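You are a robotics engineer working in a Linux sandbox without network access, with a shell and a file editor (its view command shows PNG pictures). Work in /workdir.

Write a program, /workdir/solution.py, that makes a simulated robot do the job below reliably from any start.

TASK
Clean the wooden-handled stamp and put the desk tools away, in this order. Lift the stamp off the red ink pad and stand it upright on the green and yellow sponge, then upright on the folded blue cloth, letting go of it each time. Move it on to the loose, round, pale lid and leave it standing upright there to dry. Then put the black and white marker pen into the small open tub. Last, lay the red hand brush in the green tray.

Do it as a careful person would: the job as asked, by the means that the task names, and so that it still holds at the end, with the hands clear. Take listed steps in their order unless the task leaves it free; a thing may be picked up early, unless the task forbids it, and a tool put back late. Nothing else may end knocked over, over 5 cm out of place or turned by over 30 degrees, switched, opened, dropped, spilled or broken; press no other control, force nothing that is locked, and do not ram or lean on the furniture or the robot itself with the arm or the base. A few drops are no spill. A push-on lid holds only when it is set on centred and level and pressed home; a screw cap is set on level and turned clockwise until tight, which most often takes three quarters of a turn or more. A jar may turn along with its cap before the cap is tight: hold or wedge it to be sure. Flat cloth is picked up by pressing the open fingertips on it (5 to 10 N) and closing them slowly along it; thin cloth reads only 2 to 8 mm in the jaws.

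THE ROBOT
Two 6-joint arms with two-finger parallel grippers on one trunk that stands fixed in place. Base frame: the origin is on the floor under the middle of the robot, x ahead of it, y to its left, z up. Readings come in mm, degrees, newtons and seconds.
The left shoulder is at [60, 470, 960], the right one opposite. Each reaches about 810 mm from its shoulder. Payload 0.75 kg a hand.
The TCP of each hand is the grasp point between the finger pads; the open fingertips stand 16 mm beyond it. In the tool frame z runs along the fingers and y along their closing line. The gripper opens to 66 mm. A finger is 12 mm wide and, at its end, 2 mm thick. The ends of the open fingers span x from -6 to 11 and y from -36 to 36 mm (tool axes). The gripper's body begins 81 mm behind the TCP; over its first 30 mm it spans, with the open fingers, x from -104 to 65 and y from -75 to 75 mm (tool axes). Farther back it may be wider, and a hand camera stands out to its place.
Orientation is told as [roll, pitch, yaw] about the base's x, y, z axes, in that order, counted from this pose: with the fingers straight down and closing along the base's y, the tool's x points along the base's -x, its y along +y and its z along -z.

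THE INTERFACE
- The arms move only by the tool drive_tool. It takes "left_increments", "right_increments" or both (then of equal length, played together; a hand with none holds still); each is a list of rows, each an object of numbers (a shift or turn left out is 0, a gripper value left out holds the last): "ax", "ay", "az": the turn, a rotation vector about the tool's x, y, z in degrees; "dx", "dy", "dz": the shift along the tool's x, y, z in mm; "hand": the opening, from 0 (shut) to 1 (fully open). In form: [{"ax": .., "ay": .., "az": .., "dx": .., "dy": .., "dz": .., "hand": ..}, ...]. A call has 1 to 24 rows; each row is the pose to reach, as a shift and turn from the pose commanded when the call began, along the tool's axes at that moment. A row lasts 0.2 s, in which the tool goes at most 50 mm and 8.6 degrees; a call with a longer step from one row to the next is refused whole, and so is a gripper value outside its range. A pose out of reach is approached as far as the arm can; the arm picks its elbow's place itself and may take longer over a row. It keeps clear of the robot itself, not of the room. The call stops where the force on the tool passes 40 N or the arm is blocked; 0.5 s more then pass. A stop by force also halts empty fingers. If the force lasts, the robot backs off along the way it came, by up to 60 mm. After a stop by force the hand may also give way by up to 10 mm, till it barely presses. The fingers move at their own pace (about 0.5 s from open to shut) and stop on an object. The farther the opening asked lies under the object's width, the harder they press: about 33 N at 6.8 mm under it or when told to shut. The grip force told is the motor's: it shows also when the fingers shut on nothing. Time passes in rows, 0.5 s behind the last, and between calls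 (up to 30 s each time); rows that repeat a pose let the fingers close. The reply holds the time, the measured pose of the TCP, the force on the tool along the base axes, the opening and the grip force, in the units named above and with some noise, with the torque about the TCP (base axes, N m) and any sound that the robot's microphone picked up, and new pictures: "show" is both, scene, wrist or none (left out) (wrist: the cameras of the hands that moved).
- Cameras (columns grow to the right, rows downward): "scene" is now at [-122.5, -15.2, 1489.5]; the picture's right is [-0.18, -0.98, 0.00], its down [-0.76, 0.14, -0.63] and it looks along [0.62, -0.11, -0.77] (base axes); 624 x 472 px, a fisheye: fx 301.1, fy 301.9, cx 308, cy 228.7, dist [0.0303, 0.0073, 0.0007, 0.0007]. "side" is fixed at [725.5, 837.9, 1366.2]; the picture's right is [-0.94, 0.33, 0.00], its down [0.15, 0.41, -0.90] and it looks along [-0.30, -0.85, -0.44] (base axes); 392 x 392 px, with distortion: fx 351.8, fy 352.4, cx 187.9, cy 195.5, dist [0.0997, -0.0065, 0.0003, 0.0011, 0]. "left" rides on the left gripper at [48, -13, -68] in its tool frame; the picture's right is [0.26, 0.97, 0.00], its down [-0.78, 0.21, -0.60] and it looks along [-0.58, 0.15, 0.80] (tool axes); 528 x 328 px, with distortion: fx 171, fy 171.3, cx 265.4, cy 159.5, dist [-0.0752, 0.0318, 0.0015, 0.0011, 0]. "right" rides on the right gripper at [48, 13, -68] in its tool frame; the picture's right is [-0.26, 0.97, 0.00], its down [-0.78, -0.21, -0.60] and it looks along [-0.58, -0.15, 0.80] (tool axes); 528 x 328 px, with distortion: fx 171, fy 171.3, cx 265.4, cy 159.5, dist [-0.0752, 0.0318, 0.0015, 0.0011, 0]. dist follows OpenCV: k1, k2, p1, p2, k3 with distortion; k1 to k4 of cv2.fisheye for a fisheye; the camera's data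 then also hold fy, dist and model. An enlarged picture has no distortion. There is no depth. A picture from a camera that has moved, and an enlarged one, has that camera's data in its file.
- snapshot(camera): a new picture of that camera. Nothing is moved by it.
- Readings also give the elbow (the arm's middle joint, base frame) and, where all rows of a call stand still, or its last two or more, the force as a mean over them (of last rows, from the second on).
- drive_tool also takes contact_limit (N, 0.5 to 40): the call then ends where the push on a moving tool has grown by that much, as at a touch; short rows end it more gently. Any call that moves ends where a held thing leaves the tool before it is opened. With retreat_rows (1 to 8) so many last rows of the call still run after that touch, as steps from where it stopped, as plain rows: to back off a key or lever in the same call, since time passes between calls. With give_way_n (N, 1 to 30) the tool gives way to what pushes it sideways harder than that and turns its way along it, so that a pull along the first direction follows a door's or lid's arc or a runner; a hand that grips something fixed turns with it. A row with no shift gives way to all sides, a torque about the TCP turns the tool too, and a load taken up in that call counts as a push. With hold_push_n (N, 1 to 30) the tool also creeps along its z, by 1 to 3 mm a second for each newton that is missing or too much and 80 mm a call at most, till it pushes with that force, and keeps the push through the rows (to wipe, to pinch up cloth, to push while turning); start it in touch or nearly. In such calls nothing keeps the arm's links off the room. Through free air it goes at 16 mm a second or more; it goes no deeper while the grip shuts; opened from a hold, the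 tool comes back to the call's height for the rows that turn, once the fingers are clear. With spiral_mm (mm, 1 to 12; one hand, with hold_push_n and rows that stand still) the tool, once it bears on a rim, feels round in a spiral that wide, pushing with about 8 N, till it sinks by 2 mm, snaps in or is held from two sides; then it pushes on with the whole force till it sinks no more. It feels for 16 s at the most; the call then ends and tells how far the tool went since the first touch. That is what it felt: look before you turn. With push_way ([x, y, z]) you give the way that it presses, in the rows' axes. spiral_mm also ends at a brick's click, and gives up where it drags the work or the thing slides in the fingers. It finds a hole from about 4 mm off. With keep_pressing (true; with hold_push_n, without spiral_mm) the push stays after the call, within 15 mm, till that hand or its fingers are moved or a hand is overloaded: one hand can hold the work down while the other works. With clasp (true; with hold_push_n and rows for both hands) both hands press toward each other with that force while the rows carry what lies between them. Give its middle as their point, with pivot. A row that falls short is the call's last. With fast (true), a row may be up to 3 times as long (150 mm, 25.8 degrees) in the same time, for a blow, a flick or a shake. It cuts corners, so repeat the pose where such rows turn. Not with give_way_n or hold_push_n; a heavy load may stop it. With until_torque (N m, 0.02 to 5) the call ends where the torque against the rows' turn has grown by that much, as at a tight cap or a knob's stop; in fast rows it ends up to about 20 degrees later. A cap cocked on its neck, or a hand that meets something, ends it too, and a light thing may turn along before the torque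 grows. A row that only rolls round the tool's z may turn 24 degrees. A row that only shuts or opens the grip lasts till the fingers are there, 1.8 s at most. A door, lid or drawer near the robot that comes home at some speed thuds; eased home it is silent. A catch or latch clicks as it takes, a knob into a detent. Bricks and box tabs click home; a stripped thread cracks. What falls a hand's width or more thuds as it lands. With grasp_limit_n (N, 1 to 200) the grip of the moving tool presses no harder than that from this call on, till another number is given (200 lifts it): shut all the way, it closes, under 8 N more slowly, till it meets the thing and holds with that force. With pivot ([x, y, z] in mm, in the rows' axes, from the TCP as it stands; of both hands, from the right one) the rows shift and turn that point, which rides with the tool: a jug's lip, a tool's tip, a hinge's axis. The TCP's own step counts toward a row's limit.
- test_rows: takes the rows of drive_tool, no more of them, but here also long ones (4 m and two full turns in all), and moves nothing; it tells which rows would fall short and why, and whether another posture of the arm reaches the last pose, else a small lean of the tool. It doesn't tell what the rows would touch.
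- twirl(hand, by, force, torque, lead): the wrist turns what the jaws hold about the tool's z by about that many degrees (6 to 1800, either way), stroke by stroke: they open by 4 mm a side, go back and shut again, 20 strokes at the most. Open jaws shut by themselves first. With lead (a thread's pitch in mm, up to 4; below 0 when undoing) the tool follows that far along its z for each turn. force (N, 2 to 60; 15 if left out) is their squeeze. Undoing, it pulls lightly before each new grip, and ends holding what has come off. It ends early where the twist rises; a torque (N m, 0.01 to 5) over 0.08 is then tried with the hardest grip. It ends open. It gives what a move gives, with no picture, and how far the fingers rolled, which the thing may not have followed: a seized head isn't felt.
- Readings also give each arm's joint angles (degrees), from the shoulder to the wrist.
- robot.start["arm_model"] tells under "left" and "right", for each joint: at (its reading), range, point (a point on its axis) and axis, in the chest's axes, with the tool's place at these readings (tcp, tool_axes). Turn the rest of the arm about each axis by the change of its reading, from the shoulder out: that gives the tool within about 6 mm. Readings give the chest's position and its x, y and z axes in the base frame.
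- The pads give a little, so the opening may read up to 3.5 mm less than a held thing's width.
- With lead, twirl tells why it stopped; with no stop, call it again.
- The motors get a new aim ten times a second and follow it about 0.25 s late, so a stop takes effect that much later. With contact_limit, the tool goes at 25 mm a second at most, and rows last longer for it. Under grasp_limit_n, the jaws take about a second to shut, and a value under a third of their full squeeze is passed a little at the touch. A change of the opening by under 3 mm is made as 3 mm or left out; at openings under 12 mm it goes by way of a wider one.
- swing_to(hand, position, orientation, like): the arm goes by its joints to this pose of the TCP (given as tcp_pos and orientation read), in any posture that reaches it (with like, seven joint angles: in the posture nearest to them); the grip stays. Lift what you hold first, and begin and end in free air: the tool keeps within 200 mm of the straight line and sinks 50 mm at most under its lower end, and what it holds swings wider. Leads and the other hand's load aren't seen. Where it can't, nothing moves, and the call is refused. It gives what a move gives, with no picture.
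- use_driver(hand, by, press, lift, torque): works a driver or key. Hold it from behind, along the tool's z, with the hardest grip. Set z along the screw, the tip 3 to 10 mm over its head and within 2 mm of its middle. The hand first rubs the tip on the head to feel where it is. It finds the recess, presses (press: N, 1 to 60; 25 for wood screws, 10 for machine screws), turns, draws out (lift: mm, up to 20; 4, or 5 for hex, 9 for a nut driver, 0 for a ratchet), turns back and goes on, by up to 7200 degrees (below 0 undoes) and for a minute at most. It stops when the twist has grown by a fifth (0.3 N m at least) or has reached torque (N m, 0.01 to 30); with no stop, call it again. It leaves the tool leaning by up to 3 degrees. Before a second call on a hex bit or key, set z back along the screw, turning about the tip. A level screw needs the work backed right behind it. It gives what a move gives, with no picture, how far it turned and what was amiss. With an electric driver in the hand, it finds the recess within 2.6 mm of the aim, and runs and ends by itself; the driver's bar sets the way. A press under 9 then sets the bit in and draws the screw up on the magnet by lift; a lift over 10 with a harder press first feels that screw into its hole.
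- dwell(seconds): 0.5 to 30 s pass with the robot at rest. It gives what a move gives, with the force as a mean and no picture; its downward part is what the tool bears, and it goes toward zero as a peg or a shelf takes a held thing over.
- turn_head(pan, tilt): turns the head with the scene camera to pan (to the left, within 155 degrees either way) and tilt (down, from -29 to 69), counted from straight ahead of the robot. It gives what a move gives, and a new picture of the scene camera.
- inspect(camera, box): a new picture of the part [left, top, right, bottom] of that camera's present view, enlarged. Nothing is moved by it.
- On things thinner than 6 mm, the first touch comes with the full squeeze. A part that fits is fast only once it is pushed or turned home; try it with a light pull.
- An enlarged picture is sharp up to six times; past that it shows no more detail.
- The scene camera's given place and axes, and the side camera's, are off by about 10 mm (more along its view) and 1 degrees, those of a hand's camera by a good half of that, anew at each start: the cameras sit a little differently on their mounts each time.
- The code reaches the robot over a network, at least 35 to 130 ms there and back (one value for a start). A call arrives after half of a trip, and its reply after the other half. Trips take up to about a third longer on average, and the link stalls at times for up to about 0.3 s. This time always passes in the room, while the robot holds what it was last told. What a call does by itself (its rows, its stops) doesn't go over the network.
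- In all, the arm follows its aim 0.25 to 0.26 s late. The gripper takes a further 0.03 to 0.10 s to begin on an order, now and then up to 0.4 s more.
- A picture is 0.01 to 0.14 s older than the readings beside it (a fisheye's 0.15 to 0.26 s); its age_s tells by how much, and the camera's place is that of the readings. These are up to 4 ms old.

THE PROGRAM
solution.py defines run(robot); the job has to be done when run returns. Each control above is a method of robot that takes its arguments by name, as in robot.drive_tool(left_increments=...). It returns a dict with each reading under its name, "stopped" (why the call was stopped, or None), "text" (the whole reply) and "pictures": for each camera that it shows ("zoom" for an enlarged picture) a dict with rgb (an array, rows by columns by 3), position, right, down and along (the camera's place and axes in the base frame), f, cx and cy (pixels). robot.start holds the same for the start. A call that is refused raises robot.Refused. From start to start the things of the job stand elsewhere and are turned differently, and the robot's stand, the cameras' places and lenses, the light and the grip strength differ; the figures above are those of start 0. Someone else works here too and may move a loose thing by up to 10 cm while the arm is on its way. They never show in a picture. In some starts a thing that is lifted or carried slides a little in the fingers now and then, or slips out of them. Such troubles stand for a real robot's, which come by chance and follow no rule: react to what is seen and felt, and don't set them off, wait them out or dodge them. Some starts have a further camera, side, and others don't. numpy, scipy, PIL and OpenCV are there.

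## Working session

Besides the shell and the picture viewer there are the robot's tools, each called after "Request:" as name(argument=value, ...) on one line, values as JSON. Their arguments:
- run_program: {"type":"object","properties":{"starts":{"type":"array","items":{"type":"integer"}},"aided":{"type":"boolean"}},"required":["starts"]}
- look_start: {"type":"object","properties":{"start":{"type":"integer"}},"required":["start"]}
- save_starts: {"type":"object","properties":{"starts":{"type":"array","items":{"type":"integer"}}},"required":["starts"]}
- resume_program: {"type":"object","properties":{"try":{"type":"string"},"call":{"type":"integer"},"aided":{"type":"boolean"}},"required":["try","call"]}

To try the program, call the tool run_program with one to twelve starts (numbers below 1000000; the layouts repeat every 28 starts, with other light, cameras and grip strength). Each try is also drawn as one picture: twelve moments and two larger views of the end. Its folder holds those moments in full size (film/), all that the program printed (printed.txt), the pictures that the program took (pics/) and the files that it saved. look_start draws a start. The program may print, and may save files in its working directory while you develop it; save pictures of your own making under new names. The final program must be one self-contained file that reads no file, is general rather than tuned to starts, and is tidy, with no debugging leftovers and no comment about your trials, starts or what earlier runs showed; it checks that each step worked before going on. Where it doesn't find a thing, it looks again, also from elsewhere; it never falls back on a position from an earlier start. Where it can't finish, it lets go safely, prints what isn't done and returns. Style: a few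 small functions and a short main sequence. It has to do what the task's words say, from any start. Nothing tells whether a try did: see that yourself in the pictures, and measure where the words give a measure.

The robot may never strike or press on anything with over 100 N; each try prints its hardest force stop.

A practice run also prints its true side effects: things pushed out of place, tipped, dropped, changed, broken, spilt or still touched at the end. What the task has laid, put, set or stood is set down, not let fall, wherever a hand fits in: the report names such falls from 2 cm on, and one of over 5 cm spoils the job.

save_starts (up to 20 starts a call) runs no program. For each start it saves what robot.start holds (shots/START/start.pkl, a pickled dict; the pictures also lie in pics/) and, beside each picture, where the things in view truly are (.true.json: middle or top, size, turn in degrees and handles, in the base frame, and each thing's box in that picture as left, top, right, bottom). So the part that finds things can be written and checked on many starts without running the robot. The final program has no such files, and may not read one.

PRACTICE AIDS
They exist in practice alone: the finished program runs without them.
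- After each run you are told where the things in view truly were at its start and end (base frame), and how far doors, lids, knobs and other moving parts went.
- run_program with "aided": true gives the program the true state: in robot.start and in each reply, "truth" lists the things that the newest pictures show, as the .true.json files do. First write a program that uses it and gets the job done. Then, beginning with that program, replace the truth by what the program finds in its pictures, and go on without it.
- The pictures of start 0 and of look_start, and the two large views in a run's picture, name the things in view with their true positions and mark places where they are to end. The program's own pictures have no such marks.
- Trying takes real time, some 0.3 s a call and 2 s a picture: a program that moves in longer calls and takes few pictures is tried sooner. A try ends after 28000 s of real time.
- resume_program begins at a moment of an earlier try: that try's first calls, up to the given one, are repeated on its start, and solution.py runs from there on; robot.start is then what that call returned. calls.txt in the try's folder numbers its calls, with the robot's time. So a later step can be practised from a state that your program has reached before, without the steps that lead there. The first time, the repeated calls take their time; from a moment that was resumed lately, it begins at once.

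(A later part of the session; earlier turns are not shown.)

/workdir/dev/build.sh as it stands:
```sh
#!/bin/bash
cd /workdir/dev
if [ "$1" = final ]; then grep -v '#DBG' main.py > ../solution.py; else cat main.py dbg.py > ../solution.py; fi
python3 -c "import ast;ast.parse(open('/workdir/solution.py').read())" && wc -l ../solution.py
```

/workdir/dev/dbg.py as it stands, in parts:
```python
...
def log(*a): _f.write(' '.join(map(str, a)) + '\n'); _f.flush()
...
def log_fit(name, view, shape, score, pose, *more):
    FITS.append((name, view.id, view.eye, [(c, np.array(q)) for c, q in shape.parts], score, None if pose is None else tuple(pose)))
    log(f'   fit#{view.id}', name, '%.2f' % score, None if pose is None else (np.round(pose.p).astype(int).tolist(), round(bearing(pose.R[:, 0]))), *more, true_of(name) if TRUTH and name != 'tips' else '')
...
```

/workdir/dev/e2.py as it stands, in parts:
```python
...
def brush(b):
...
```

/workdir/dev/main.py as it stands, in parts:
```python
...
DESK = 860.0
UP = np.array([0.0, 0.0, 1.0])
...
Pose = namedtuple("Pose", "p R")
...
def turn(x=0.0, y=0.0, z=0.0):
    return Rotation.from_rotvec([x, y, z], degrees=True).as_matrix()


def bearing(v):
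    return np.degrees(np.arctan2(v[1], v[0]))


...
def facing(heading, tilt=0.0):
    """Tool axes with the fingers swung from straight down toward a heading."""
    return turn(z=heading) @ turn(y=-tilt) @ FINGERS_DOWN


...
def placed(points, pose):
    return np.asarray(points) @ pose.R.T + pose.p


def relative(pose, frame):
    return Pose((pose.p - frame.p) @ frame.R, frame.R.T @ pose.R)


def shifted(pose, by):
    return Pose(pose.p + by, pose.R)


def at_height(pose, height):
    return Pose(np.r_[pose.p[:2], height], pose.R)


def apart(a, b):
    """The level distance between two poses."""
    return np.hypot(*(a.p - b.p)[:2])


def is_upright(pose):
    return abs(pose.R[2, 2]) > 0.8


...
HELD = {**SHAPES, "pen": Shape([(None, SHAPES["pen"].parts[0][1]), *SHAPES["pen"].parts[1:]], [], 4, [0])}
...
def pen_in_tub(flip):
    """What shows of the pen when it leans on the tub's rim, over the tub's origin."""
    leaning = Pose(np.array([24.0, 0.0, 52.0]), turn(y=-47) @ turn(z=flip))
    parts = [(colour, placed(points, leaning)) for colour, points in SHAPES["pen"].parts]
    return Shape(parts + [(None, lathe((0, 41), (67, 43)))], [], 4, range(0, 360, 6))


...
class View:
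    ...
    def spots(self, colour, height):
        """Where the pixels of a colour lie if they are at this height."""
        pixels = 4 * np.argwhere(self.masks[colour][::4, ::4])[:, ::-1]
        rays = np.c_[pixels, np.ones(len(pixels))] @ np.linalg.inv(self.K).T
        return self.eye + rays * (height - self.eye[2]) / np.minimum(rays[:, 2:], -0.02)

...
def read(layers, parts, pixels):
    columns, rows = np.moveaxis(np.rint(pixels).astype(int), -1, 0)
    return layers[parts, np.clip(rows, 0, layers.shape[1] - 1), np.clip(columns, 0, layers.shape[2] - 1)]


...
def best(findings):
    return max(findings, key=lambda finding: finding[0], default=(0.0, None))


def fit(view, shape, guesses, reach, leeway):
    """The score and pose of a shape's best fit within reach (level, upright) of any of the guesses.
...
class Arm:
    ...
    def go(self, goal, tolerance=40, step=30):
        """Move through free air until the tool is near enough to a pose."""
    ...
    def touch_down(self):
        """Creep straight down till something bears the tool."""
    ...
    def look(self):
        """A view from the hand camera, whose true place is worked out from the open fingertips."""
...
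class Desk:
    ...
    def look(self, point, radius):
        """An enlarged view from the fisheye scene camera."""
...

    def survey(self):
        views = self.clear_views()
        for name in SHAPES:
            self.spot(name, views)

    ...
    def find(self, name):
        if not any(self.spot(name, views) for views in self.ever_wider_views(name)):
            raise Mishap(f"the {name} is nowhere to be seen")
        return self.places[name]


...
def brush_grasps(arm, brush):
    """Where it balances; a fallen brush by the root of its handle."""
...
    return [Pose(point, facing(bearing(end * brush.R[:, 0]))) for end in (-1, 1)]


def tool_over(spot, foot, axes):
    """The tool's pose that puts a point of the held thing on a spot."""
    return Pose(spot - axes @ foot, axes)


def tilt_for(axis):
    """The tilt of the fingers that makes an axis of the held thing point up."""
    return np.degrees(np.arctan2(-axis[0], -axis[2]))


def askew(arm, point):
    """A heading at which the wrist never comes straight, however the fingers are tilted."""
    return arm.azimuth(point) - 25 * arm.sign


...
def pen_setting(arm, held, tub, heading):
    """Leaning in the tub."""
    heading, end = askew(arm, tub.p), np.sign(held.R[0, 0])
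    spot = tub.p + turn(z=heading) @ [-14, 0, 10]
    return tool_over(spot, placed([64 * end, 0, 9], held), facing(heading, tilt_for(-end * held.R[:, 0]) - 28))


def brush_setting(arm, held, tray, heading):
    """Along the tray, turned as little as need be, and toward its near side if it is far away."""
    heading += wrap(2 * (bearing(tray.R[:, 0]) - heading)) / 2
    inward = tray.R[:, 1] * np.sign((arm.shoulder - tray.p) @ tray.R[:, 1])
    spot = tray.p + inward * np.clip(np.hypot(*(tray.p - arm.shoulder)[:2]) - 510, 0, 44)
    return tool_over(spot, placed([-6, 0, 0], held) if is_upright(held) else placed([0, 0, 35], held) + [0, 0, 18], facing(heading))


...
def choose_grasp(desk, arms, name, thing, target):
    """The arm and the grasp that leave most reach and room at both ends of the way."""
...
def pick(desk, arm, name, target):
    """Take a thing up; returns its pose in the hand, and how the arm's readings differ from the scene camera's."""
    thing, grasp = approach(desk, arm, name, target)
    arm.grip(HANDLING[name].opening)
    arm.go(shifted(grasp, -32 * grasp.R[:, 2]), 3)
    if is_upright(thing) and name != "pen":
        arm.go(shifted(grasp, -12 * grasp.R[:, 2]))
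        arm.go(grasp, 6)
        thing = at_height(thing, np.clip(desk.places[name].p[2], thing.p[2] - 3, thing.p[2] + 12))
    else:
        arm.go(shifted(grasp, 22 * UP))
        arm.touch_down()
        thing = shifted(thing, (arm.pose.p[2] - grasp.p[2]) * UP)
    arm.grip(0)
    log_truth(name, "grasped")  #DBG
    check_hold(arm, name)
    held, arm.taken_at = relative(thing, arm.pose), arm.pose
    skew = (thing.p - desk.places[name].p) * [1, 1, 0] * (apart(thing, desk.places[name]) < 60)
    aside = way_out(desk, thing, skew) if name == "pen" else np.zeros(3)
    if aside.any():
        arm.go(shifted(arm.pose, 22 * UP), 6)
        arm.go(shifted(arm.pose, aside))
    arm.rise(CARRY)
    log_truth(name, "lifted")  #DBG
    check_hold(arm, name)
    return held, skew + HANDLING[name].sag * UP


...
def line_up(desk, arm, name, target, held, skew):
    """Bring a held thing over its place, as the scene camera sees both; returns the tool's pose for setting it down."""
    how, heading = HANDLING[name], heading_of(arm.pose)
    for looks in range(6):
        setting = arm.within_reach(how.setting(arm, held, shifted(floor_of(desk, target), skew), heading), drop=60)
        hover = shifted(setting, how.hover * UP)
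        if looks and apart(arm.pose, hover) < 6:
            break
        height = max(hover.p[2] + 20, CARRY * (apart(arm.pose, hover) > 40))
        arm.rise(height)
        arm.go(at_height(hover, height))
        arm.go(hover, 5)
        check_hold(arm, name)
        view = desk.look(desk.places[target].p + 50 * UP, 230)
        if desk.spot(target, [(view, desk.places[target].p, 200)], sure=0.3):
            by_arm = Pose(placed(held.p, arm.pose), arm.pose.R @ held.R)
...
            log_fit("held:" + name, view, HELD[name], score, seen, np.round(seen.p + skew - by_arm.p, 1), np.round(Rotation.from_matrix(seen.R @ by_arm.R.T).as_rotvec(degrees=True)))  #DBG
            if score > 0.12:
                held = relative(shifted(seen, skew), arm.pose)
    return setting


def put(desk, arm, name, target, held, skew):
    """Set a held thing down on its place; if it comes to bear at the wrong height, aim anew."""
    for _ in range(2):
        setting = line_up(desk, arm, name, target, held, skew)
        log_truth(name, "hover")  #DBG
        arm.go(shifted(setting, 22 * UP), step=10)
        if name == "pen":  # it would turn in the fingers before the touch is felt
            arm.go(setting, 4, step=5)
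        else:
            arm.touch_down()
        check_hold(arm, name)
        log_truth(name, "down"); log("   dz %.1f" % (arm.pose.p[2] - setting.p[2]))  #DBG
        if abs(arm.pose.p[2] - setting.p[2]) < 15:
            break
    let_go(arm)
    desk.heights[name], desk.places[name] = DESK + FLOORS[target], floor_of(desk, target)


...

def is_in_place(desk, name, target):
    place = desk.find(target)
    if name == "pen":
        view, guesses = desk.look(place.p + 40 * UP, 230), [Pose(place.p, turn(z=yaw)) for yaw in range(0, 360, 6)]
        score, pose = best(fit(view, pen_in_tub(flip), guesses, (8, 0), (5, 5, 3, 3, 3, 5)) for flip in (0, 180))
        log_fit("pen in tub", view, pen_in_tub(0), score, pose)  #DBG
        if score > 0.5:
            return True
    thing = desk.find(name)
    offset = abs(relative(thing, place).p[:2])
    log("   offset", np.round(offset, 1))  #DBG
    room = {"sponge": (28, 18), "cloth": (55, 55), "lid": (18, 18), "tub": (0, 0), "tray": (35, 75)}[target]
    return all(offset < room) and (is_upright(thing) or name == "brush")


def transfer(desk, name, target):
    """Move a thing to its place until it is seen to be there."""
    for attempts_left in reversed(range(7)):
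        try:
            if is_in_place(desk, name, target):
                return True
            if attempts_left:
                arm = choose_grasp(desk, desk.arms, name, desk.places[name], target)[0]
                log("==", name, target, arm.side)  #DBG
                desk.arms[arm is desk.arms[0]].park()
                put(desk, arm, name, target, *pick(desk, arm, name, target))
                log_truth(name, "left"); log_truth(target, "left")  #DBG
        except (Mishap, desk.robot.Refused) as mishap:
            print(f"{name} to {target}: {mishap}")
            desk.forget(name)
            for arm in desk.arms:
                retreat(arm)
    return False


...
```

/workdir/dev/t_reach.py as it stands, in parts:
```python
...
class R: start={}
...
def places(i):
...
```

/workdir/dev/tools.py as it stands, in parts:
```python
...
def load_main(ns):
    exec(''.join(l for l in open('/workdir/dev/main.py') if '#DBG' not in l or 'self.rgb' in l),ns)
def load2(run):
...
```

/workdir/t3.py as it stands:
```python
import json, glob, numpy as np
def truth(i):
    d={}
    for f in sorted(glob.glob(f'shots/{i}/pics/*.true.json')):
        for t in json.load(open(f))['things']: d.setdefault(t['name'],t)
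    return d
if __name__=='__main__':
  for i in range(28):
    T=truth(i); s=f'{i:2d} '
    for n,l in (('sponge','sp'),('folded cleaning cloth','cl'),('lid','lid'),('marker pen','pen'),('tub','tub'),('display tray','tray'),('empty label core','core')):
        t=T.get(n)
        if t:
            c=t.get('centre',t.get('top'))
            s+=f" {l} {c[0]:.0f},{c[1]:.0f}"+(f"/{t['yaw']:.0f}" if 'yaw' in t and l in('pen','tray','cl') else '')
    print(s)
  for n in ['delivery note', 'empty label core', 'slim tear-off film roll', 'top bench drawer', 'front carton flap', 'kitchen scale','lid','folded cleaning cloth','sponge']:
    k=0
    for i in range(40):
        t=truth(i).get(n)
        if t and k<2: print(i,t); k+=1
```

View /workdir/m.png

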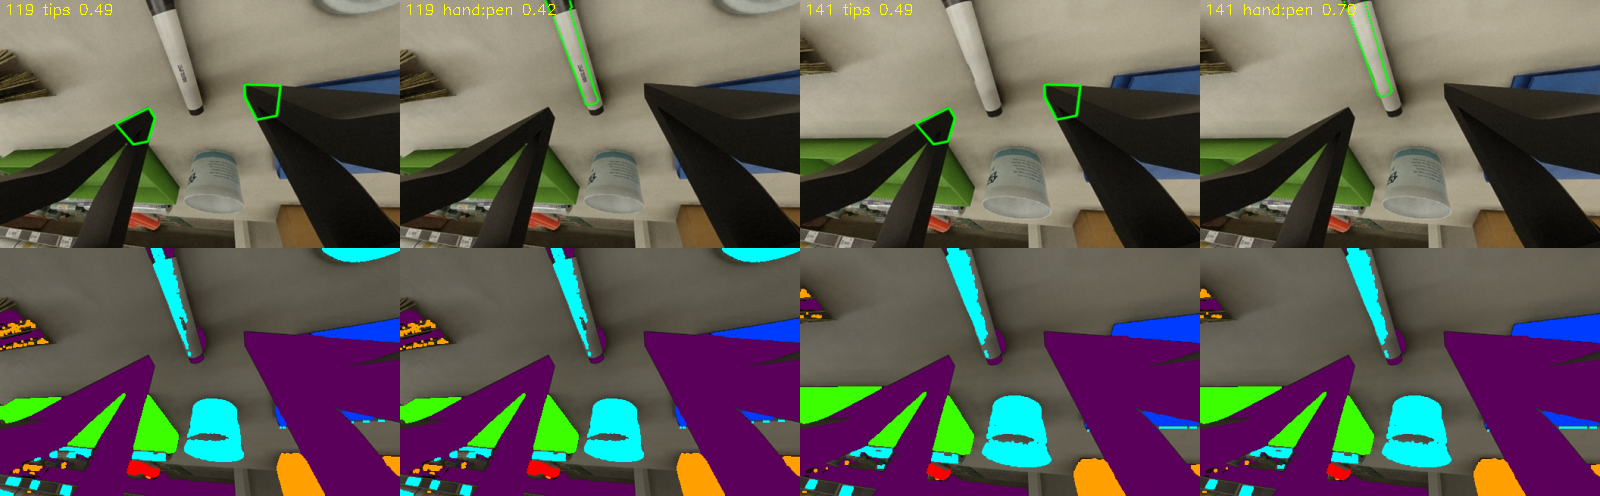

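```bash
cd /workdir && python3 - <<'E'
s=open('dev/main.py').read()
def rep(a,b,n=1):
    global s
    assert s.count(a)==n,(a,s.count(a))
    s=s.replace(a,b)
rep('''    point = placed([-20, 0, 67] if is_upright(brush) else [40, 0, 66], brush)
    return [Pose(point, facing(bearing(end * brush.R[:, 0]))) for end in (-1, 1)]
''','''    point, tilts = ([-20, 0, 66], (0, 22)) if is_upright(brush) else ([40, 0, 66], (0, 0))
    return [Pose(placed(point, brush), facing(bearing(end * brush.R[:, 0]), tilt)) for end in (-1, 1) for tilt in tilts]
''')
rep('''def askew(arm, point):''','''def levelling_tilt(held):
    """The tilt of the fingers that levels a long thing."""
    return tilt_for(-np.sign(held.R[0, 0]) * held.R[:, 0]) - 90


def askew(arm, point):''')
rep('''    heading, end = askew(arm, tub.p), np.sign(held.R[0, 0])
    spot = tub.p + turn(z=heading) @ [-14, 0, 10]
    return tool_over(spot, placed([64 * end, 0, 9], held), facing(heading, tilt_for(-end * held.R[:, 0]) - 28))
''','''    heading = askew(arm, tub.p)
    spot = tub.p + turn(z=heading) @ [-14, 0, 10]
    return tool_over(spot, placed([64 * np.sign(held.R[0, 0]), 0, 9], held), facing(heading, levelling_tilt(held) + 62))
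''')
rep('''np.clip(np.hypot(*(tray.p - arm.shoulder)[:2]) - 510, 0, 44)
    return tool_over(spot, placed([-6, 0, 0], held) if is_upright(held) else placed([0, 0, 35], held) + [0, 0, 18], facing(heading))
''','''np.clip(np.hypot(*(tray.p - arm.shoulder)[:2]) - 540, 0, 36)
    foot = placed([-6, 0, 0], held) if is_upright(held) else placed([0, 0, 35], held) + [0, 0, 18]
    return tool_over(spot, foot, facing(heading, levelling_tilt(held)))
''')
rep('''    arm.go(shifted(grasp, -32 * grasp.R[:, 2]), 3)
    if is_upright(thing) and name != "pen":
''','''    if is_upright(thing) and name != "pen":
        arm.go(shifted(grasp, -32 * grasp.R[:, 2]), 3)
''')
rep('''        arm.go(shifted(grasp, 22 * UP))
        arm.touch_down()
''','''        arm.go(at_height(grasp, max(grasp.p[2], DESK + 12) + 28), 3)
        arm.touch_down()
''')
rep('''    def survey(self):''','''    def glance(self, name):
        """A view of a thing that the hand may partly hide; its place is brought up to date if it shows."""
        view = self.look(self.places[name].p + 50 * UP, 230)
        self.spot(name, [(view, self.places[name].p, 200)], sure=0.3)
        return view

    def survey(self):''')
rep('''        view = desk.look(desk.places[target].p + 50 * UP, 230)
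        if desk.spot(target, [(view, desk.places[target].p, 200)], sure=0.3):
            by_arm = Pose(placed(held.p, arm.pose), arm.pose.R @ held.R)
            score, seen = fit(view, HELD[name], [shifted(by_arm, -skew), shifted(by_arm, -skew * UP)], (36, 0), (20, 20, 0.1, how.slack, how.slack, 5))
            log_fit("held:" + name, view, HELD[name], score, seen, np.round(seen.p + skew - by_arm.p, 1), np.round(Rotation.from_matrix(seen.R @ by_arm.R.T).as_rotvec(degrees=True)))  #DBG
            if score > 0.12:
                held = relative(shifted(seen, skew), arm.pose)
''','''        view, by_arm = desk.glance(target), Pose(placed(held.p, arm.pose), arm.pose.R @ held.R)
        guesses = [shifted(by_arm, -skew), shifted(by_arm, -skew * UP)]
        score, seen = fit(view, HELD[name], guesses, (36, 0), (20, 20, 0.1, how.slack, how.slack, 5))
        log_fit("held:" + name, view, HELD[name], score, seen, np.round(seen.p + skew - by_arm.p, 1), np.round(Rotation.from_matrix(seen.R @ by_arm.R.T).as_rotvec(degrees=True)))  #DBG
        if score > 0.12:
            held = relative(shifted(seen, skew), arm.pose)
''')
rep('''    """Set a held thing down on its place; if it comes to bear at the wrong height, aim anew."""
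    for _ in range(2):
        setting = line_up(desk, arm, name, target, held, skew)
''','''    """Set a held thing down on its place; if it comes to bear at the wrong height or the place has moved, aim anew."""
    for _ in range(3):
        setting = line_up(desk, arm, name, target, held, skew)
        aimed_at = desk.places[target]
''')
rep('''        if abs(arm.pose.p[2] - setting.p[2]) < 15:
''','''        desk.glance(target)
        if abs(arm.pose.p[2] - setting.p[2]) < 15 and apart(desk.places[target], aimed_at) < 20:
''')
rep('''def is_in_place(desk, name, target):
    place = desk.find(target)
    if name == "pen":
        view, guesses = desk.look(place.p + 40 * UP, 230), [Pose(place.p, turn(z=yaw)) for yaw in range(0, 360, 6)]
        score, pose = best(fit(view, pen_in_tub(flip), guesses, (8, 0), (5, 5, 3, 3, 3, 5)) for flip in (0, 180))
        log_fit("pen in tub", view, pen_in_tub(0), score, pose)  #DBG
        if score > 0.5:
            return True
    thing = desk.find(name)
    offset = abs(relative(thing, place).p[:2])
    log("   offset", np.round(offset, 1))  #DBG
    room = {"sponge": (28, 18), "cloth": (55, 55), "lid": (18, 18), "tub": (0, 0), "tray": (35, 75)}[target]
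    return all(offset < room) and (is_upright(thing) or name == "brush")
''','''def stamp_stands_on(desk, target):
    place, stamp = desk.find(target), desk.find("stamp")
    room = {"sponge": (28, 18), "cloth": (55, 55), "lid": (18, 18)}[target]
    log("   offset", np.round(relative(stamp, place).p[:2], 1))  #DBG
    return is_upright(stamp) and all(abs(relative(stamp, place).p[:2]) < room)


def pen_leans_in(desk, target):
    tub = desk.find(target)
    view, guesses = desk.look(tub.p + 40 * UP, 230), [Pose(tub.p, turn(z=yaw)) for yaw in range(0, 360, 6)]
    score, pose = best(fit(view, pen_in_tub(flip), guesses, (8, 0), (5, 5, 3, 3, 3, 5)) for flip in (0, 180))
    log_fit("pen in tub", view, pen_in_tub(0), score, pose)  #DBG
    return score > 0.5


def brush_lies_in(desk, target):
    """By its two ends, or by the red in the tray's mouth where the wall hides too much of it."""
    tray = desk.find(target)
    view = desk.look(tray.p, 230)
    if desk.spot("brush", [(view, tray.p, 200)]):
        ends = placed([(-130, 0, 55), (142, 0, 70)], relative(desk.places["brush"], tray))
        log("   ends", np.round(ends[:, :2]).tolist())  #DBG
        return (abs(ends[:, :2]) < [175, 92]).all()
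    red = (view.spots("red", DESK + 40) - tray.p) @ tray.R
    along = red[(abs(red[:, :2]) < [175, 92]).all(1), 0]
    return len(along) > 0 and np.ptp(along) > 230


IS_IN_PLACE = {"stamp": stamp_stands_on, "pen": pen_leans_in, "brush": brush_lies_in}
''')
rep('''            if is_in_place(desk, name, target):
                return True
            if attempts_left:
                arm = choose_grasp(desk, desk.arms, name, desk.places[name], target)[0]
''','''            if IS_IN_PLACE[name](desk, target):
                return True
            if attempts_left:
                arm = choose_grasp(desk, desk.arms, name, desk.find(name), target)[0]
''')
open('dev/main.py','w').write(s)
E
dev/build.sh; python3 dev/t_reach.py | sed -E 's/^(..).*\|/\1/' | paste - - - -
```

```text
845 ../solution.py
 0 r3 s424,574 r58,65	 1 r0 s279,430 r73,101	 2 r0 s278,410 r-100,-79	 3 r2 s256,428 r-96,-79
 4 r0 s252,424 r71,81	 5 r0 s276,469 r-110,-53	 6 r0 s239,512 r-98,-17	 7 r2 s291,482 r-77,-87
 8 r1 s348,566 r62,76	 9 r2 s268,434 r-61,-68	10 r2 s359,453 r58,69	11 r0 s258,460 r71,90
12 r0 s288,457 r68,77	13 r2 s271,415 r-91,-78	14 r2 s262,423 r-75,-102	15 r0 s286,422 r-109,-67
16 r0 s248,424 r76,76	17 r2 s257,426 r70,93	18 r0 s278,379 r-51,-75	19 r0 s305,466 r48,78
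20 r2 s253,401 r-87,-82	21 r0 s251,437 r-79,-87	22 r2 s341,425 r-59,-89	23 r0 s302,455 r-88,-86
24 r2 s298,476 r-80,-78	25 r2 s279,453 r86,81	26 r2 s296,423 r59,65	27 r0 s251,442 r78,69
```

Request:
run_program(starts=[0,36,4,9,11,14,16,17,18,19], aided=true)

```text
start 0: the program ran to its end; ended at 254 s after 203 calls; force stops 0; side effects: none; picture: runs/014_start0/film.png
truly, at the start (base frame, mm): rubber stamp middle [424.0, 299.0, 913.0], turned -90.0 degrees; sponge middle [625.0, 342.0, 876.0]; folded cleaning cloth middle [732.0, 168.0, 870.0], turned -83.0 degrees; lid middle [440.0, 139.0, 865.0], turned -90.0 degrees; marker pen middle [421.0, 17.0, 869.0], turned -161.0 degrees; tub top [557.0, 36.0, 864.0], turned -102.0 degrees; hand brush middle [459.0, -280.0, 899.0], turned -99.0 degrees; display tray top [639.0, -253.0, 864.0], turned -94.0 degrees; ink pad middle [460.0, 299.0, 868.0], turned -90.0 degrees; small bowl cover tub middle [557.0, 36.0, 894.0], turned -102.0 degrees
truly, at the end (base frame, mm): rubber stamp middle [442.0, 136.0, 908.0], turned -103.0 degrees; sponge middle [625.0, 342.0, 876.0]; folded cleaning cloth middle [732.0, 168.0, 870.0], turned -83.0 degrees; lid middle [440.0, 139.0, 865.0], turned -90.0 degrees; marker pen middle [552.0, 40.0, 919.0], turned 84.0 degrees; hand brush middle [613.0, -240.0, 903.0], turned -94.0 degrees; display tray top [639.0, -253.0, 864.0], turned -94.0 degrees; delivery note middle [570.0, 499.0, 860.0], turned -90.0 degrees; ink pad middle [458.0, 296.0, 868.0], turned -89.0 degrees
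truly, parts that move: top bench drawer slides from 0 (shut) to 400 (open) mm: 0 at the start, 0 to 0 on the way, 0 at the end; front carton flap turns from 0 (shut) to 150 (open) degrees: 128 at the start, 128 to 128 on the way, 128 at the end; kitchen scale tare button slides from 0 (shut) to 2 (open) mm: -0 at the start, -0 to -0 on the way, -0 at the end; clear key slides from 0 (shut) to 4 (open) mm: -0 at the start, -0 to -0 on the way, -0 at the end; right carton flap turns from 0 (shut) to 150 (open) degrees: 112 at the start, 112 to 112 on the way, 112 at the end; back carton flap turns from 0 (shut) to 150 (open) degrees: 102 at the start, 102 to 102 on the way, 102 at the end; right cupboard door turns from 0 (shut) to 105 (open) degrees: 0 at the start, 0 to 0 on the way, 0 at the end
pen to tub: the pen is not where it was
Done.

start 36: the program ran to its end; ended at 251 s after 194 calls; force stops 0; side effects: none; picture: runs/014_start36/film.png
truly, at the start (base frame, mm): rubber stamp middle [424.0, 296.0, 913.0], turned -90.0 degrees; sponge middle [735.0, 362.0, 876.0]; folded cleaning cloth middle [666.0, 156.0, 870.0], turned 133.0 degrees; lid middle [440.0, 136.0, 865.0], turned -90.0 degrees; marker pen middle [381.0, -114.0, 869.0], turned 92.0 degrees; tub top [428.0, 21.0, 864.0], turned 112.0 degrees; hand brush middle [383.0, -387.0, 899.0], turned 79.0 degrees; display tray top [619.0, -284.0, 864.0], turned -83.0 degrees; small bowl cover tub middle [428.0, 21.0, 894.0], turned 112.0 degrees; ink pad middle [460.0, 296.0, 868.0], turned -90.0 degrees
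truly, at the end (base frame, mm): rubber stamp middle [442.0, 132.0, 908.0], turned -106.0 degrees; sponge middle [734.0, 363.0, 876.0]; folded cleaning cloth middle [667.0, 157.0, 870.0], turned 133.0 degrees; lid middle [442.0, 135.0, 865.0], turned -90.0 degrees; marker pen middle [436.0, 41.0, 917.0], turned 77.0 degrees; tub top [426.0, 25.0, 864.0], turned 112.0 degrees; hand brush middle [596.0, -307.0, 903.0], turned 99.0 degrees; display tray top [619.0, -284.0, 864.0], turned -83.0 degrees; delivery note middle [570.0, 496.0, 860.0], turned -90.0 degrees; ink pad middle [460.0, 296.0, 868.0], turned -90.0 degrees
truly, parts that move: top bench drawer slides from 0 (shut) to 400 (open) mm: 0 at the start, 0 to 0 on the way, 0 at the end; front carton flap turns from 0 (shut) to 150 (open) degrees: 128 at the start, 128 to 128 on the way, 128 at the end; kitchen scale tare button slides from 0 (shut) to 2 (open) mm: -0 at the start, -0 to -0 on the way, -0 at the end; left carton flap turns from 0 (shut) to 150 (open) degrees: 108 at the start, 108 to 108 on the way, 108 at the end; clear key slides from 0 (shut) to 4 (open) mm: -0 at the start, -0 to -0 on the way, -0 at the end; station power switch turns from -12 (shut) to 12 (open) degrees: 12 at the start, 12 to 12 on the way, 12 at the end; print key slides from 0 (shut) to 4 (open) mm: -0 at the start, -0 to -0 on the way, -0 at the end; right carton flap turns from 0 (shut) to 150 (open) degrees: 112 at the start, 112 to 112 on the way, 112 at the end
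Done.

start 4: the program ran to its end; ended at 235 s after 174 calls; force stops 0; side effects: none; picture: runs/014_start4/film.png
truly, at the start (base frame, mm): rubber stamp middle [274.0, 108.0, 913.0], turned -90.0 degrees; sponge middle [570.0, 175.0, 876.0]; folded cleaning cloth middle [506.0, -25.0, 870.0], turned -85.0 degrees; lid middle [290.0, -52.0, 865.0], turned -90.0 degrees; marker pen middle [277.0, -178.0, 869.0], turned -31.0 degrees; tub top [436.0, -198.0, 864.0], turned -66.0 degrees; hand brush middle [241.0, -438.0, 899.0], turned 87.0 degrees; display tray top [445.0, -435.0, 864.0], turned -92.0 degrees; small bowl cover tub middle [436.0, -198.0, 894.0], turned -66.0 degrees; display tray middle [445.0, -435.0, 880.0], turned -92.0 degrees; delivery note middle [420.0, 308.0, 860.0], turned -90.0 degrees; kitchen scale middle [555.0, 483.0, 869.0], turned 0.0 degrees; empty label core middle [530.0, 288.0, 891.0], turned -90.0 degrees; kitchen scale tare button middle [610.0, 397.0, 879.0], slid to -0.0 (shut 0.0, open 2.0)
truly, at the end (base frame, mm): rubber stamp middle [294.0, -52.0, 908.0], turned -65.0 degrees; sponge middle [570.0, 175.0, 876.0]; folded cleaning cloth middle [507.0, -26.0, 870.0], turned -85.0 degrees; lid middle [291.0, -51.0, 865.0], turned -90.0 degrees; marker pen middle [444.0, -178.0, 918.0], turned -122.0 degrees; tub top [438.0, -194.0, 864.0], turned -66.0 degrees; hand brush middle [453.0, -452.0, 903.0], turned 88.0 degrees; display tray top [445.0, -435.0, 864.0], turned -92.0 degrees; kitchen scale middle [555.0, 483.0, 869.0], turned 0.0 degrees; delivery note middle [420.0, 308.0, 860.0], turned -90.0 degrees; empty label core middle [530.0, 288.0, 891.0], turned -90.0 degrees; kitchen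 scale tare button middle [610.0, 397.0, 879.0], slid to -0.0 (shut 0.0, open 2.0)
truly, parts that move: kitchen scale tare button slides from 0 (shut) to 2 (open) mm: -0 at the start, -0 to -0 on the way, -0 at the end; top bench drawer slides from 0 (shut) to 400 (open) mm: 0 at the start, 0 to 0 on the way, 0 at the end; front carton flap turns from 0 (shut) to 150 (open) degrees: 128 at the start, 128 to 128 on the way, 128 at the end; clear key slides from 0 (shut) to 4 (open) mm: -0 at the start, -0 to -0 on the way, -0 at the end; left carton flap turns from 0 (shut) to 150 (open) degrees: 108 at the start, 108 to 108 on the way, 108 at the end; print key slides from 0 (shut) to 4 (open) mm: -0 at the start, -0 to -0 on the way, -0 at the end; station power switch turns from -12 (shut) to 12 (open) degrees: 12 at the start, 12 to 12 on the way, 12 at the end; right carton flap turns from 0 (shut) to 150 (open) degrees: 112 at the start, 112 to 112 on the way, 112 at the end
Done.

start 9: the program ran to its end; ended at 144 s after 119 calls; force stops 0; side effects: none; picture: runs/014_start9/film.png
truly, at the start (base frame, mm): rubber stamp middle [274.0, 104.0, 913.0], turned -90.0 degrees; sponge middle [550.0, 203.0, 876.0]; folded cleaning cloth middle [540.0, -52.0, 870.0], turned -84.0 degrees; lid middle [290.0, -56.0, 865.0], turned -90.0 degrees; marker pen middle [270.0, -189.0, 869.0], turned -25.0 degrees; tub top [467.0, -256.0, 864.0], turned -15.0 degrees; hand brush middle [260.0, -563.0, 899.0], turned 99.0 degrees; display tray top [460.0, -530.0, 864.0], turned 105.0 degrees; small bowl cover tub middle [467.0, -256.0, 894.0], turned -15.0 degrees; display tray middle [460.0, -530.0, 880.0], turned 105.0 degrees; delivery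 note middle [420.0, 304.0, 860.0], turned -90.0 degrees; kitchen scale middle [555.0, 479.0, 869.0], turned 0.0 degrees; empty label core middle [530.0, 284.0, 891.0], turned -90.0 degrees
truly, at the end (base frame, mm): rubber stamp middle [547.0, 194.0, 931.0], turned -59.0 degrees; sponge middle [549.0, 203.0, 876.0]; folded cleaning cloth middle [540.0, -52.0, 870.0], turned -84.0 degrees; lid middle [290.0, -56.0, 865.0], turned -90.0 degrees; marker pen middle [270.0, -189.0, 869.0], turned -25.0 degrees; tub top [467.0, -256.0, 864.0], turned -15.0 degrees; hand brush middle [260.0, -563.0, 899.0], turned 99.0 degrees; display tray top [460.0, -530.0, 864.0], turned 105.0 degrees; kitchen scale middle [555.0, 479.0, 869.0], turned 0.0 degrees; delivery note middle [420.0, 304.0, 860.0], turned -90.0 degrees; empty label core middle [530.0, 284.0, 891.0], turned -90.0 degrees
truly, parts that move: kitchen scale tare button slides from 0 (shut) to 2 (open) mm: -0 at the start, -0 to -0 on the way, -0 at the end; top bench drawer slides from 0 (shut) to 400 (open) mm: 0 at the start, 0 to 0 on the way, 0 at the end; front carton flap turns from 0 (shut) to 150 (open) degrees: 128 at the start, 128 to 128 on the way, 128 at the end; clear key slides from 0 (shut) to 4 (open) mm: -0 at the start, -0 to -0 on the way, -0 at the end; print key slides from 0 (shut) to 4 (open) mm: -0 at the start, -0 to -0 on the way, -0 at the end; left carton flap turns from 0 (shut) to 150 (open) degrees: 108 at the start, 108 to 108 on the way, 108 at the end; station power switch turns from -12 (shut) to 12 (open) degrees: 12 at the start, 12 to 12 on the way, 12 at the end
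stamp to cloth: the stamp is not where it was
stamp to cloth: the stamp is not where it was
stamp to cloth: the stamp is not where it was
stamp to cloth: the stamp is not where it was
stamp to cloth: the stamp is not where it was
stamp to cloth: the stamp is not where it was
Not done: stamp to cloth, stamp to lid, pen to tub, brush to tray

start 11: the program ran to its end; ended at 247 s after 187 calls; force stops 0; side effects: none; picture: runs/014_start11/film.png
truly, at the start (base frame, mm): rubber stamp middle [274.0, 214.0, 913.0], turned -90.0 degrees; sponge middle [434.0, 297.0, 876.0]; folded cleaning cloth middle [502.0, 88.0, 870.0], turned 179.0 degrees; lid middle [290.0, 54.0, 865.0], turned -90.0 degrees; marker pen middle [263.0, -48.0, 869.0], turned -152.0 degrees; tub top [407.0, -94.0, 864.0], turned 122.0 degrees; hand brush middle [243.0, -412.0, 899.0], turned 94.0 degrees; display tray top [474.0, -363.0, 864.0], turned -74.0 degrees; small bowl cover tub middle [407.0, -94.0, 894.0], turned 122.0 degrees; ink pad middle [310.0, 214.0, 868.0], turned -90.0 degrees; display tray middle [474.0, -363.0, 880.0], turned -74.0 degrees; front carton flap middle [694.0, 205.0, 1007.0], turned to 128.0 degrees (shut 0.0, open 150.0); delivery note middle [420.0, 414.0, 860.0], turned -90.0 degrees
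truly, at the end (base frame, mm): rubber stamp middle [294.0, 49.0, 908.0], turned -100.0 degrees; sponge middle [434.0, 298.0, 876.0]; folded cleaning cloth middle [502.0, 88.0, 870.0], turned 179.0 degrees; lid middle [290.0, 55.0, 865.0], turned -90.0 degrees; marker pen middle [414.0, -78.0, 918.0], turned 70.0 degrees; tub top [407.0, -93.0, 864.0], turned 121.0 degrees; hand brush middle [490.0, -384.0, 903.0], turned 107.0 degrees; display tray top [474.0, -363.0, 864.0], turned -75.0 degrees; delivery note middle [420.0, 414.0, 860.0], turned -90.0 degrees; empty label core middle [530.0, 394.0, 891.0], turned -90.0 degrees; kitchen scale middle [555.0, 589.0, 869.0], turned 0.0 degrees; ink pad middle [309.0, 215.0, 868.0], turned -90.0 degrees
truly, parts that move: front carton flap turns from 0 (shut) to 150 (open) degrees: 128 at the start, 128 to 128 on the way, 128 at the end; top bench drawer slides from 0 (shut) to 400 (open) mm: 0 at the start, 0 to 0 on the way, 0 at the end; kitchen scale tare button slides from 0 (shut) to 2 (open) mm: -0 at the start, -0 to -0 on the way, -0 at the end; left carton flap turns from 0 (shut) to 150 (open) degrees: 108 at the start, 108 to 108 on the way, 108 at the end; station power switch turns from -12 (shut) to 12 (open) degrees: 12 at the start, 12 to 12 on the way, 12 at the end; clear key slides from 0 (shut) to 4 (open) mm: -0 at the start, -0 to -0 on the way, -0 at the end; print key slides from 0 (shut) to 4 (open) mm: -0 at the start, -0 to -0 on the way, -0 at the end; right carton flap turns from 0 (shut) to 150 (open) degrees: 112 at the start, 112 to 112 on the way, 112 at the end
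Done.

start 14: the program ran to its end; ended at 225 s after 176 calls; force stops 0; side effects: none; picture: runs/014_start14/film.png
truly, at the start (base frame, mm): rubber stamp middle [274.0, 84.0, 913.0], turned -90.0 degrees; sponge middle [547.0, 128.0, 876.0]; folded cleaning cloth middle [460.0, -46.0, 870.0], turned 0.0 degrees; lid middle [290.0, -76.0, 865.0], turned -90.0 degrees; marker pen middle [224.0, -227.0, 869.0], turned 87.0 degrees; tub top [415.0, -211.0, 864.0], turned -97.0 degrees; hand brush middle [255.0, -545.0, 899.0], turned 89.0 degrees; display tray top [443.0, -504.0, 864.0], turned 75.0 degrees; small bowl cover tub middle [415.0, -211.0, 894.0], turned -97.0 degrees; delivery note middle [420.0, 284.0, 860.0], turned -90.0 degrees; kitchen scale middle [555.0, 459.0, 869.0], turned 0.0 degrees; display tray middle [443.0, -504.0, 880.0], turned 75.0 degrees; empty label core middle [530.0, 264.0, 891.0], turned -90.0 degrees; kitchen scale tare button middle [610.0, 373.0, 879.0], slid to -0.0 (shut 0.0, open 2.0)
truly, at the end (base frame, mm): rubber stamp middle [295.0, -71.0, 908.0], turned -73.0 degrees; sponge middle [547.0, 128.0, 876.0]; folded cleaning cloth middle [461.0, -47.0, 870.0], turned 0.0 degrees; lid middle [290.0, -75.0, 865.0], turned -90.0 degrees; marker pen middle [425.0, -195.0, 918.0], turned 53.0 degrees; tub top [416.0, -210.0, 864.0], turned -96.0 degrees; hand brush middle [448.0, -522.0, 903.0], turned 70.0 degrees; display tray top [443.0, -504.0, 864.0], turned 75.0 degrees; kitchen scale middle [555.0, 459.0, 869.0], turned 0.0 degrees; delivery note middle [420.0, 284.0, 860.0], turned -90.0 degrees; empty label core middle [530.0, 264.0, 891.0], turned -90.0 degrees
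truly, parts that move: kitchen scale tare button slides from 0 (shut) to 2 (open) mm: -0 at the start, -0 to -0 on the way, -0 at the end; top bench drawer slides from 0 (shut) to 400 (open) mm: 0 at the start, 0 to 0 on the way, 0 at the end; front carton flap turns from 0 (shut) to 150 (open) degrees: 128 at the start, 128 to 128 on the way, 128 at the end; clear key slides from 0 (shut) to 4 (open) mm: -0 at the start, -0 to -0 on the way, -0 at the end; left carton flap turns from 0 (shut) to 150 (open) degrees: 108 at the start, 108 to 108 on the way, 108 at the end; print key slides from 0 (shut) to 4 (open) mm: -0 at the start, -0 to -0 on the way, -0 at the end; station power switch turns from -12 (shut) to 12 (open) degrees: 12 at the start, 12 to 12 on the way, 12 at the end; right carton flap turns from 0 (shut) to 150 (open) degrees: 112 at the start, 112 to 112 on the way, 112 at the end
Done.

start 16: the program ran to its end; ended at 222 s after 172 calls; force stops 0; side effects: none; picture: runs/014_start16/film.png
truly, at the start (base frame, mm): rubber stamp middle [274.0, 183.0, 913.0], turned -90.0 degrees; sponge middle [499.0, 223.0, 876.0]; folded cleaning cloth middle [528.0, 52.0, 870.0], turned -174.0 degrees; lid middle [290.0, 23.0, 865.0], turned -90.0 degrees; marker pen middle [247.0, -99.0, 869.0], turned 148.0 degrees; tub top [448.0, -136.0, 864.0], turned 45.0 degrees; hand brush middle [236.0, -432.0, 899.0], turned 94.0 degrees; display tray top [439.0, -400.0, 864.0], turned -92.0 degrees; ink pad middle [310.0, 183.0, 868.0], turned -90.0 degrees; small bowl cover tub middle [448.0, -136.0, 894.0], turned 45.0 degrees; display tray middle [439.0, -400.0, 880.0], turned -92.0 degrees; delivery note middle [420.0,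 383.0, 860.0], turned -90.0 degrees; front carton flap middle [694.0, 55.0, 1007.0], turned to 128.0 degrees (shut 0.0, open 150.0); empty label core middle [530.0, 363.0, 891.0], turned -90.0 degrees
truly, at the end (base frame, mm): rubber stamp middle [291.0, 21.0, 908.0], turned -96.0 degrees; sponge middle [498.0, 223.0, 876.0]; folded cleaning cloth middle [528.0, 52.0, 870.0], turned -174.0 degrees; lid middle [291.0, 22.0, 865.0], turned -90.0 degrees; marker pen middle [457.0, -117.0, 918.0], turned 71.0 degrees; tub top [449.0, -133.0, 864.0], turned 45.0 degrees; hand brush middle [439.0, -412.0, 903.0], turned 91.0 degrees; display tray top [439.0, -400.0, 864.0], turned -92.0 degrees; delivery note middle [420.0, 383.0, 860.0], turned -90.0 degrees; kitchen scale middle [555.0, 558.0, 869.0], turned 0.0 degrees; empty label core middle [530.0, 363.0, 891.0], turned -90.0 degrees
truly, parts that move: front carton flap turns from 0 (shut) to 150 (open) degrees: 128 at the start, 128 to 128 on the way, 128 at the end; kitchen scale tare button slides from 0 (shut) to 2 (open) mm: -0 at the start, -0 to -0 on the way, -0 at the end; top bench drawer slides from 0 (shut) to 400 (open) mm: 0 at the start, 0 to 0 on the way, 0 at the end; clear key slides from 0 (shut) to 4 (open) mm: -0 at the start, -0 to -0 on the way, -0 at the end; print key slides from 0 (shut) to 4 (open) mm: -0 at the start, -0 to -0 on the way, -0 at the end; left carton flap turns from 0 (shut) to 150 (open) degrees: 108 at the start, 108 to 108 on the way, 108 at the end; station power switch turns from -12 (shut) to 12 (open) degrees: 12 at the start, 12 to 12 on the way, 12 at the end; right carton flap turns from 0 (shut) to 150 (open) degrees: 112 at the start, 112 to 112 on the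 way, 112 at the end
Done.

start 17: the program ran to its end; ended at 265 s after 201 calls; force stops 0; side effects: none; picture: runs/014_start17/film.png
truly, at the start (base frame, mm): rubber stamp middle [274.0, 85.0, 913.0], turned -90.0 degrees; sponge middle [522.0, 183.0, 876.0]; folded cleaning cloth middle [545.0, -59.0, 870.0], turned -50.0 degrees; lid middle [290.0, -75.0, 865.0], turned -90.0 degrees; marker pen middle [291.0, -246.0, 869.0], turned 50.0 degrees; tub top [452.0, -239.0, 864.0], turned -9.0 degrees; hand brush middle [264.0, -472.0, 899.0], turned -116.0 degrees; display tray top [450.0, -475.0, 864.0], turned -90.0 degrees; display tray middle [450.0, -475.0, 880.0], turned -90.0 degrees; kitchen scale middle [555.0, 460.0, 869.0], turned 0.0 degrees; delivery note middle [420.0, 285.0, 860.0], turned -90.0 degrees; small bowl cover tub middle [452.0, -239.0, 894.0], turned -9.0 degrees; empty label core middle [530.0, 265.0, 891.0], turned -90.0 degrees; print key middle [693.0, 362.0, 901.0], slid to -0.0 (shut 0.0, open 4.0); clear key middle [693.0, 304.0, 901.0], slid to -0.0 (shut 0.0, open 4.0); slim tear-off film roll middle [665.0, -600.0, 883.0], turned -89.0 degrees
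truly, at the end (base frame, mm): rubber stamp middle [292.0, -74.0, 908.0], turned -63.0 degrees; sponge middle [522.0, 184.0, 876.0]; folded cleaning cloth middle [544.0, -59.0, 870.0], turned -50.0 degrees; lid middle [290.0, -74.0, 865.0], turned -90.0 degrees; marker pen middle [468.0, -225.0, 917.0], turned 47.0 degrees; tub top [452.0, -234.0, 864.0], turned -10.0 degrees; hand brush middle [472.0, -477.0, 903.0], turned -85.0 degrees; display tray top [450.0, -475.0, 864.0], turned -90.0 degrees; kitchen scale middle [555.0, 460.0, 869.0], turned 0.0 degrees; delivery note middle [420.0, 285.0, 860.0], turned -90.0 degrees; empty label core middle [530.0, 265.0, 891.0], turned -90.0 degrees
truly, parts that move: print key slides from 0 (shut) to 4 (open) mm: -0 at the start, -0 to -0 on the way, -0 at the end; clear key slides from 0 (shut) to 4 (open) mm: -0 at the start, -0 to -0 on the way, -0 at the end; kitchen scale tare button slides from 0 (shut) to 2 (open) mm: -0 at the start, -0 to -0 on the way, -0 at the end; top bench drawer slides from 0 (shut) to 400 (open) mm: 0 at the start, 0 to 0 on the way, 0 at the end; front carton flap turns from 0 (shut) to 150 (open) degrees: 128 at the start, 128 to 128 on the way, 128 at the end; left carton flap turns from 0 (shut) to 150 (open) degrees: 108 at the start, 108 to 108 on the way, 108 at the end; station power switch turns from -12 (shut) to 12 (open) degrees: 12 at the start, 12 to 12 on the way, 12 at the end; right carton flap turns from 0 (shut) to 150 (open) degrees: 112 at the start, 112 to 112 on the way, 112 at the end
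Done.

start 18: the program ran to its end; ended at 239 s after 182 calls; force stops 0; side effects: none; picture: runs/014_start18/film.png
truly, at the start (base frame, mm): rubber stamp middle [274.0, 38.0, 913.0], turned -90.0 degrees; sponge middle [462.0, 107.0, 876.0]; folded cleaning cloth middle [537.0, -86.0, 870.0], turned -71.0 degrees; lid middle [290.0, -122.0, 865.0], turned -90.0 degrees; marker pen middle [270.0, -292.0, 869.0], turned -90.0 degrees; tub top [486.0, -271.0, 864.0], turned 144.0 degrees; hand brush middle [232.0, -593.0, 899.0], turned -91.0 degrees; display tray top [380.0, -569.0, 864.0], turned -95.0 degrees; display tray middle [380.0, -569.0, 880.0], turned -95.0 degrees; kitchen scale middle [555.0, 413.0, 869.0], turned 0.0 degrees; small bowl cover tub middle [486.0, -271.0, 894.0], turned 144.0 degrees; delivery note middle [420.0, 238.0, 860.0], turned -90.0 degrees; empty label core middle [530.0, 218.0, 891.0], turned -90.0 degrees; print key middle [693.0, 362.0, 901.0], slid to -0.0 (shut 0.0, open 4.0); clear key middle [693.0, 304.0, 901.0], slid to -0.0 (shut 0.0, open 4.0); top bench drawer middle [431.0, 302.0, 728.0], slid to 0.0 (shut 0.0, open 400.0)
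truly, at the end (base frame, mm): rubber stamp middle [294.0, -123.0, 908.0], turned -65.0 degrees; sponge middle [463.0, 108.0, 876.0]; folded cleaning cloth middle [538.0, -87.0, 870.0], turned -71.0 degrees; lid middle [291.0, -121.0, 865.0], turned -90.0 degrees; marker pen middle [500.0, -257.0, 918.0], turned -145.0 degrees; tub top [487.0, -268.0, 864.0], turned 143.0 degrees; hand brush middle [391.0, -571.0, 903.0], turned -94.0 degrees; display tray top [380.0, -569.0, 864.0], turned -95.0 degrees; kitchen scale middle [555.0, 413.0, 869.0], turned 0.0 degrees; delivery note middle [420.0, 238.0, 860.0], turned -90.0 degrees
truly, parts that move: print key slides from 0 (shut) to 4 (open) mm: -0 at the start, -0 to -0 on the way, -0 at the end; clear key slides from 0 (shut) to 4 (open) mm: -0 at the start, -0 to -0 on the way, -0 at the end; top bench drawer slides from 0 (shut) to 400 (open) mm: 0 at the start, 0 to 0 on the way, 0 at the end; front carton flap turns from 0 (shut) to 150 (open) degrees: 128 at the start, 128 to 128 on the way, 128 at the end; left carton flap turns from 0 (shut) to 150 (open) degrees: 108 at the start, 108 to 108 on the way, 108 at the end; kitchen scale tare button slides from 0 (shut) to 2 (open) mm: -0 at the start, -0 to -0 on the way, -0 at the end; right carton flap turns from 0 (shut) to 150 (open) degrees: 112 at the start, 112 to 112 on the way, 112 at the end; right cupboard door turns from 0 (shut) to 105 (open) degrees: 0 at the start, 0 to 0 on the way, 0 at the end
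Done.

start 19: the program ran to its end; ended at 266 s after 193 calls; force stops 0; side effects: none; picture: runs/014_start19/film.png
truly, at the start (base frame, mm): rubber stamp middle [274.0, 191.0, 913.0], turned -90.0 degrees; sponge middle [521.0, 241.0, 876.0]; folded cleaning cloth middle [460.0, 61.0, 870.0], turned 0.0 degrees; lid middle [290.0, 31.0, 865.0], turned -90.0 degrees; marker pen middle [270.0, -139.0, 869.0], turned -90.0 degrees; tub top [447.0, -119.0, 864.0], turned -116.0 degrees; hand brush middle [280.0, -368.0, 899.0], turned 76.0 degrees; display tray top [485.0, -398.0, 864.0], turned 89.0 degrees; small bowl cover tub middle [447.0, -119.0, 894.0], turned -116.0 degrees; ink pad middle [310.0, 191.0, 868.0], turned -90.0 degrees; display tray middle [485.0, -398.0, 880.0], turned 89.0 degrees; front carton flap middle [694.0, 55.0, 1007.0], turned to 128.0 degrees (shut 0.0, open 150.0); delivery note middle [420.0, 391.0, 860.0], turned -90.0 degrees
truly, at the end (base frame, mm): rubber stamp middle [292.0, 28.0, 908.0], turned -101.0 degrees; sponge middle [522.0, 243.0, 876.0]; folded cleaning cloth middle [461.0, 62.0, 870.0], turned 0.0 degrees; lid middle [292.0, 30.0, 865.0], turned -90.0 degrees; marker pen middle [454.0, -97.0, 917.0], turned 67.0 degrees; tub top [447.0, -114.0, 864.0], turned -116.0 degrees; hand brush middle [497.0, -416.0, 903.0], turned 90.0 degrees; display tray top [485.0, -398.0, 864.0], turned 89.0 degrees; delivery note middle [420.0, 391.0, 860.0], turned -90.0 degrees; kitchen scale middle [555.0, 566.0, 869.0], turned 0.0 degrees; empty label core middle [530.0, 371.0, 891.0], turned -90.0 degrees
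truly, parts that move: front carton flap turns from 0 (shut) to 150 (open) degrees: 128 at the start, 128 to 128 on the way, 128 at the end; kitchen scale tare button slides from 0 (shut) to 2 (open) mm: -0 at the start, -0 to -0 on the way, -0 at the end; top bench drawer slides from 0 (shut) to 400 (open) mm: 0 at the start, 0 to 0 on the way, 0 at the end; clear key slides from 0 (shut) to 4 (open) mm: -0 at the start, -0 to -0 on the way, -0 at the end; print key slides from 0 (shut) to 4 (open) mm: -0 at the start, -0 to -0 on the way, -0 at the end; left carton flap turns from 0 (shut) to 150 (open) degrees: 108 at the start, 108 to 108 on the way, 108 at the end; station power switch turns from -12 (shut) to 12 (open) degrees: 12 at the start, 12 to 12 on the way, 12 at the end; left cupboard door turns from 0 (shut) to 105 (open) degrees: 0 at the start, 0 to 0 on the way, 0 at the end
pen to tub: the pen is not in the hand
Done.
```

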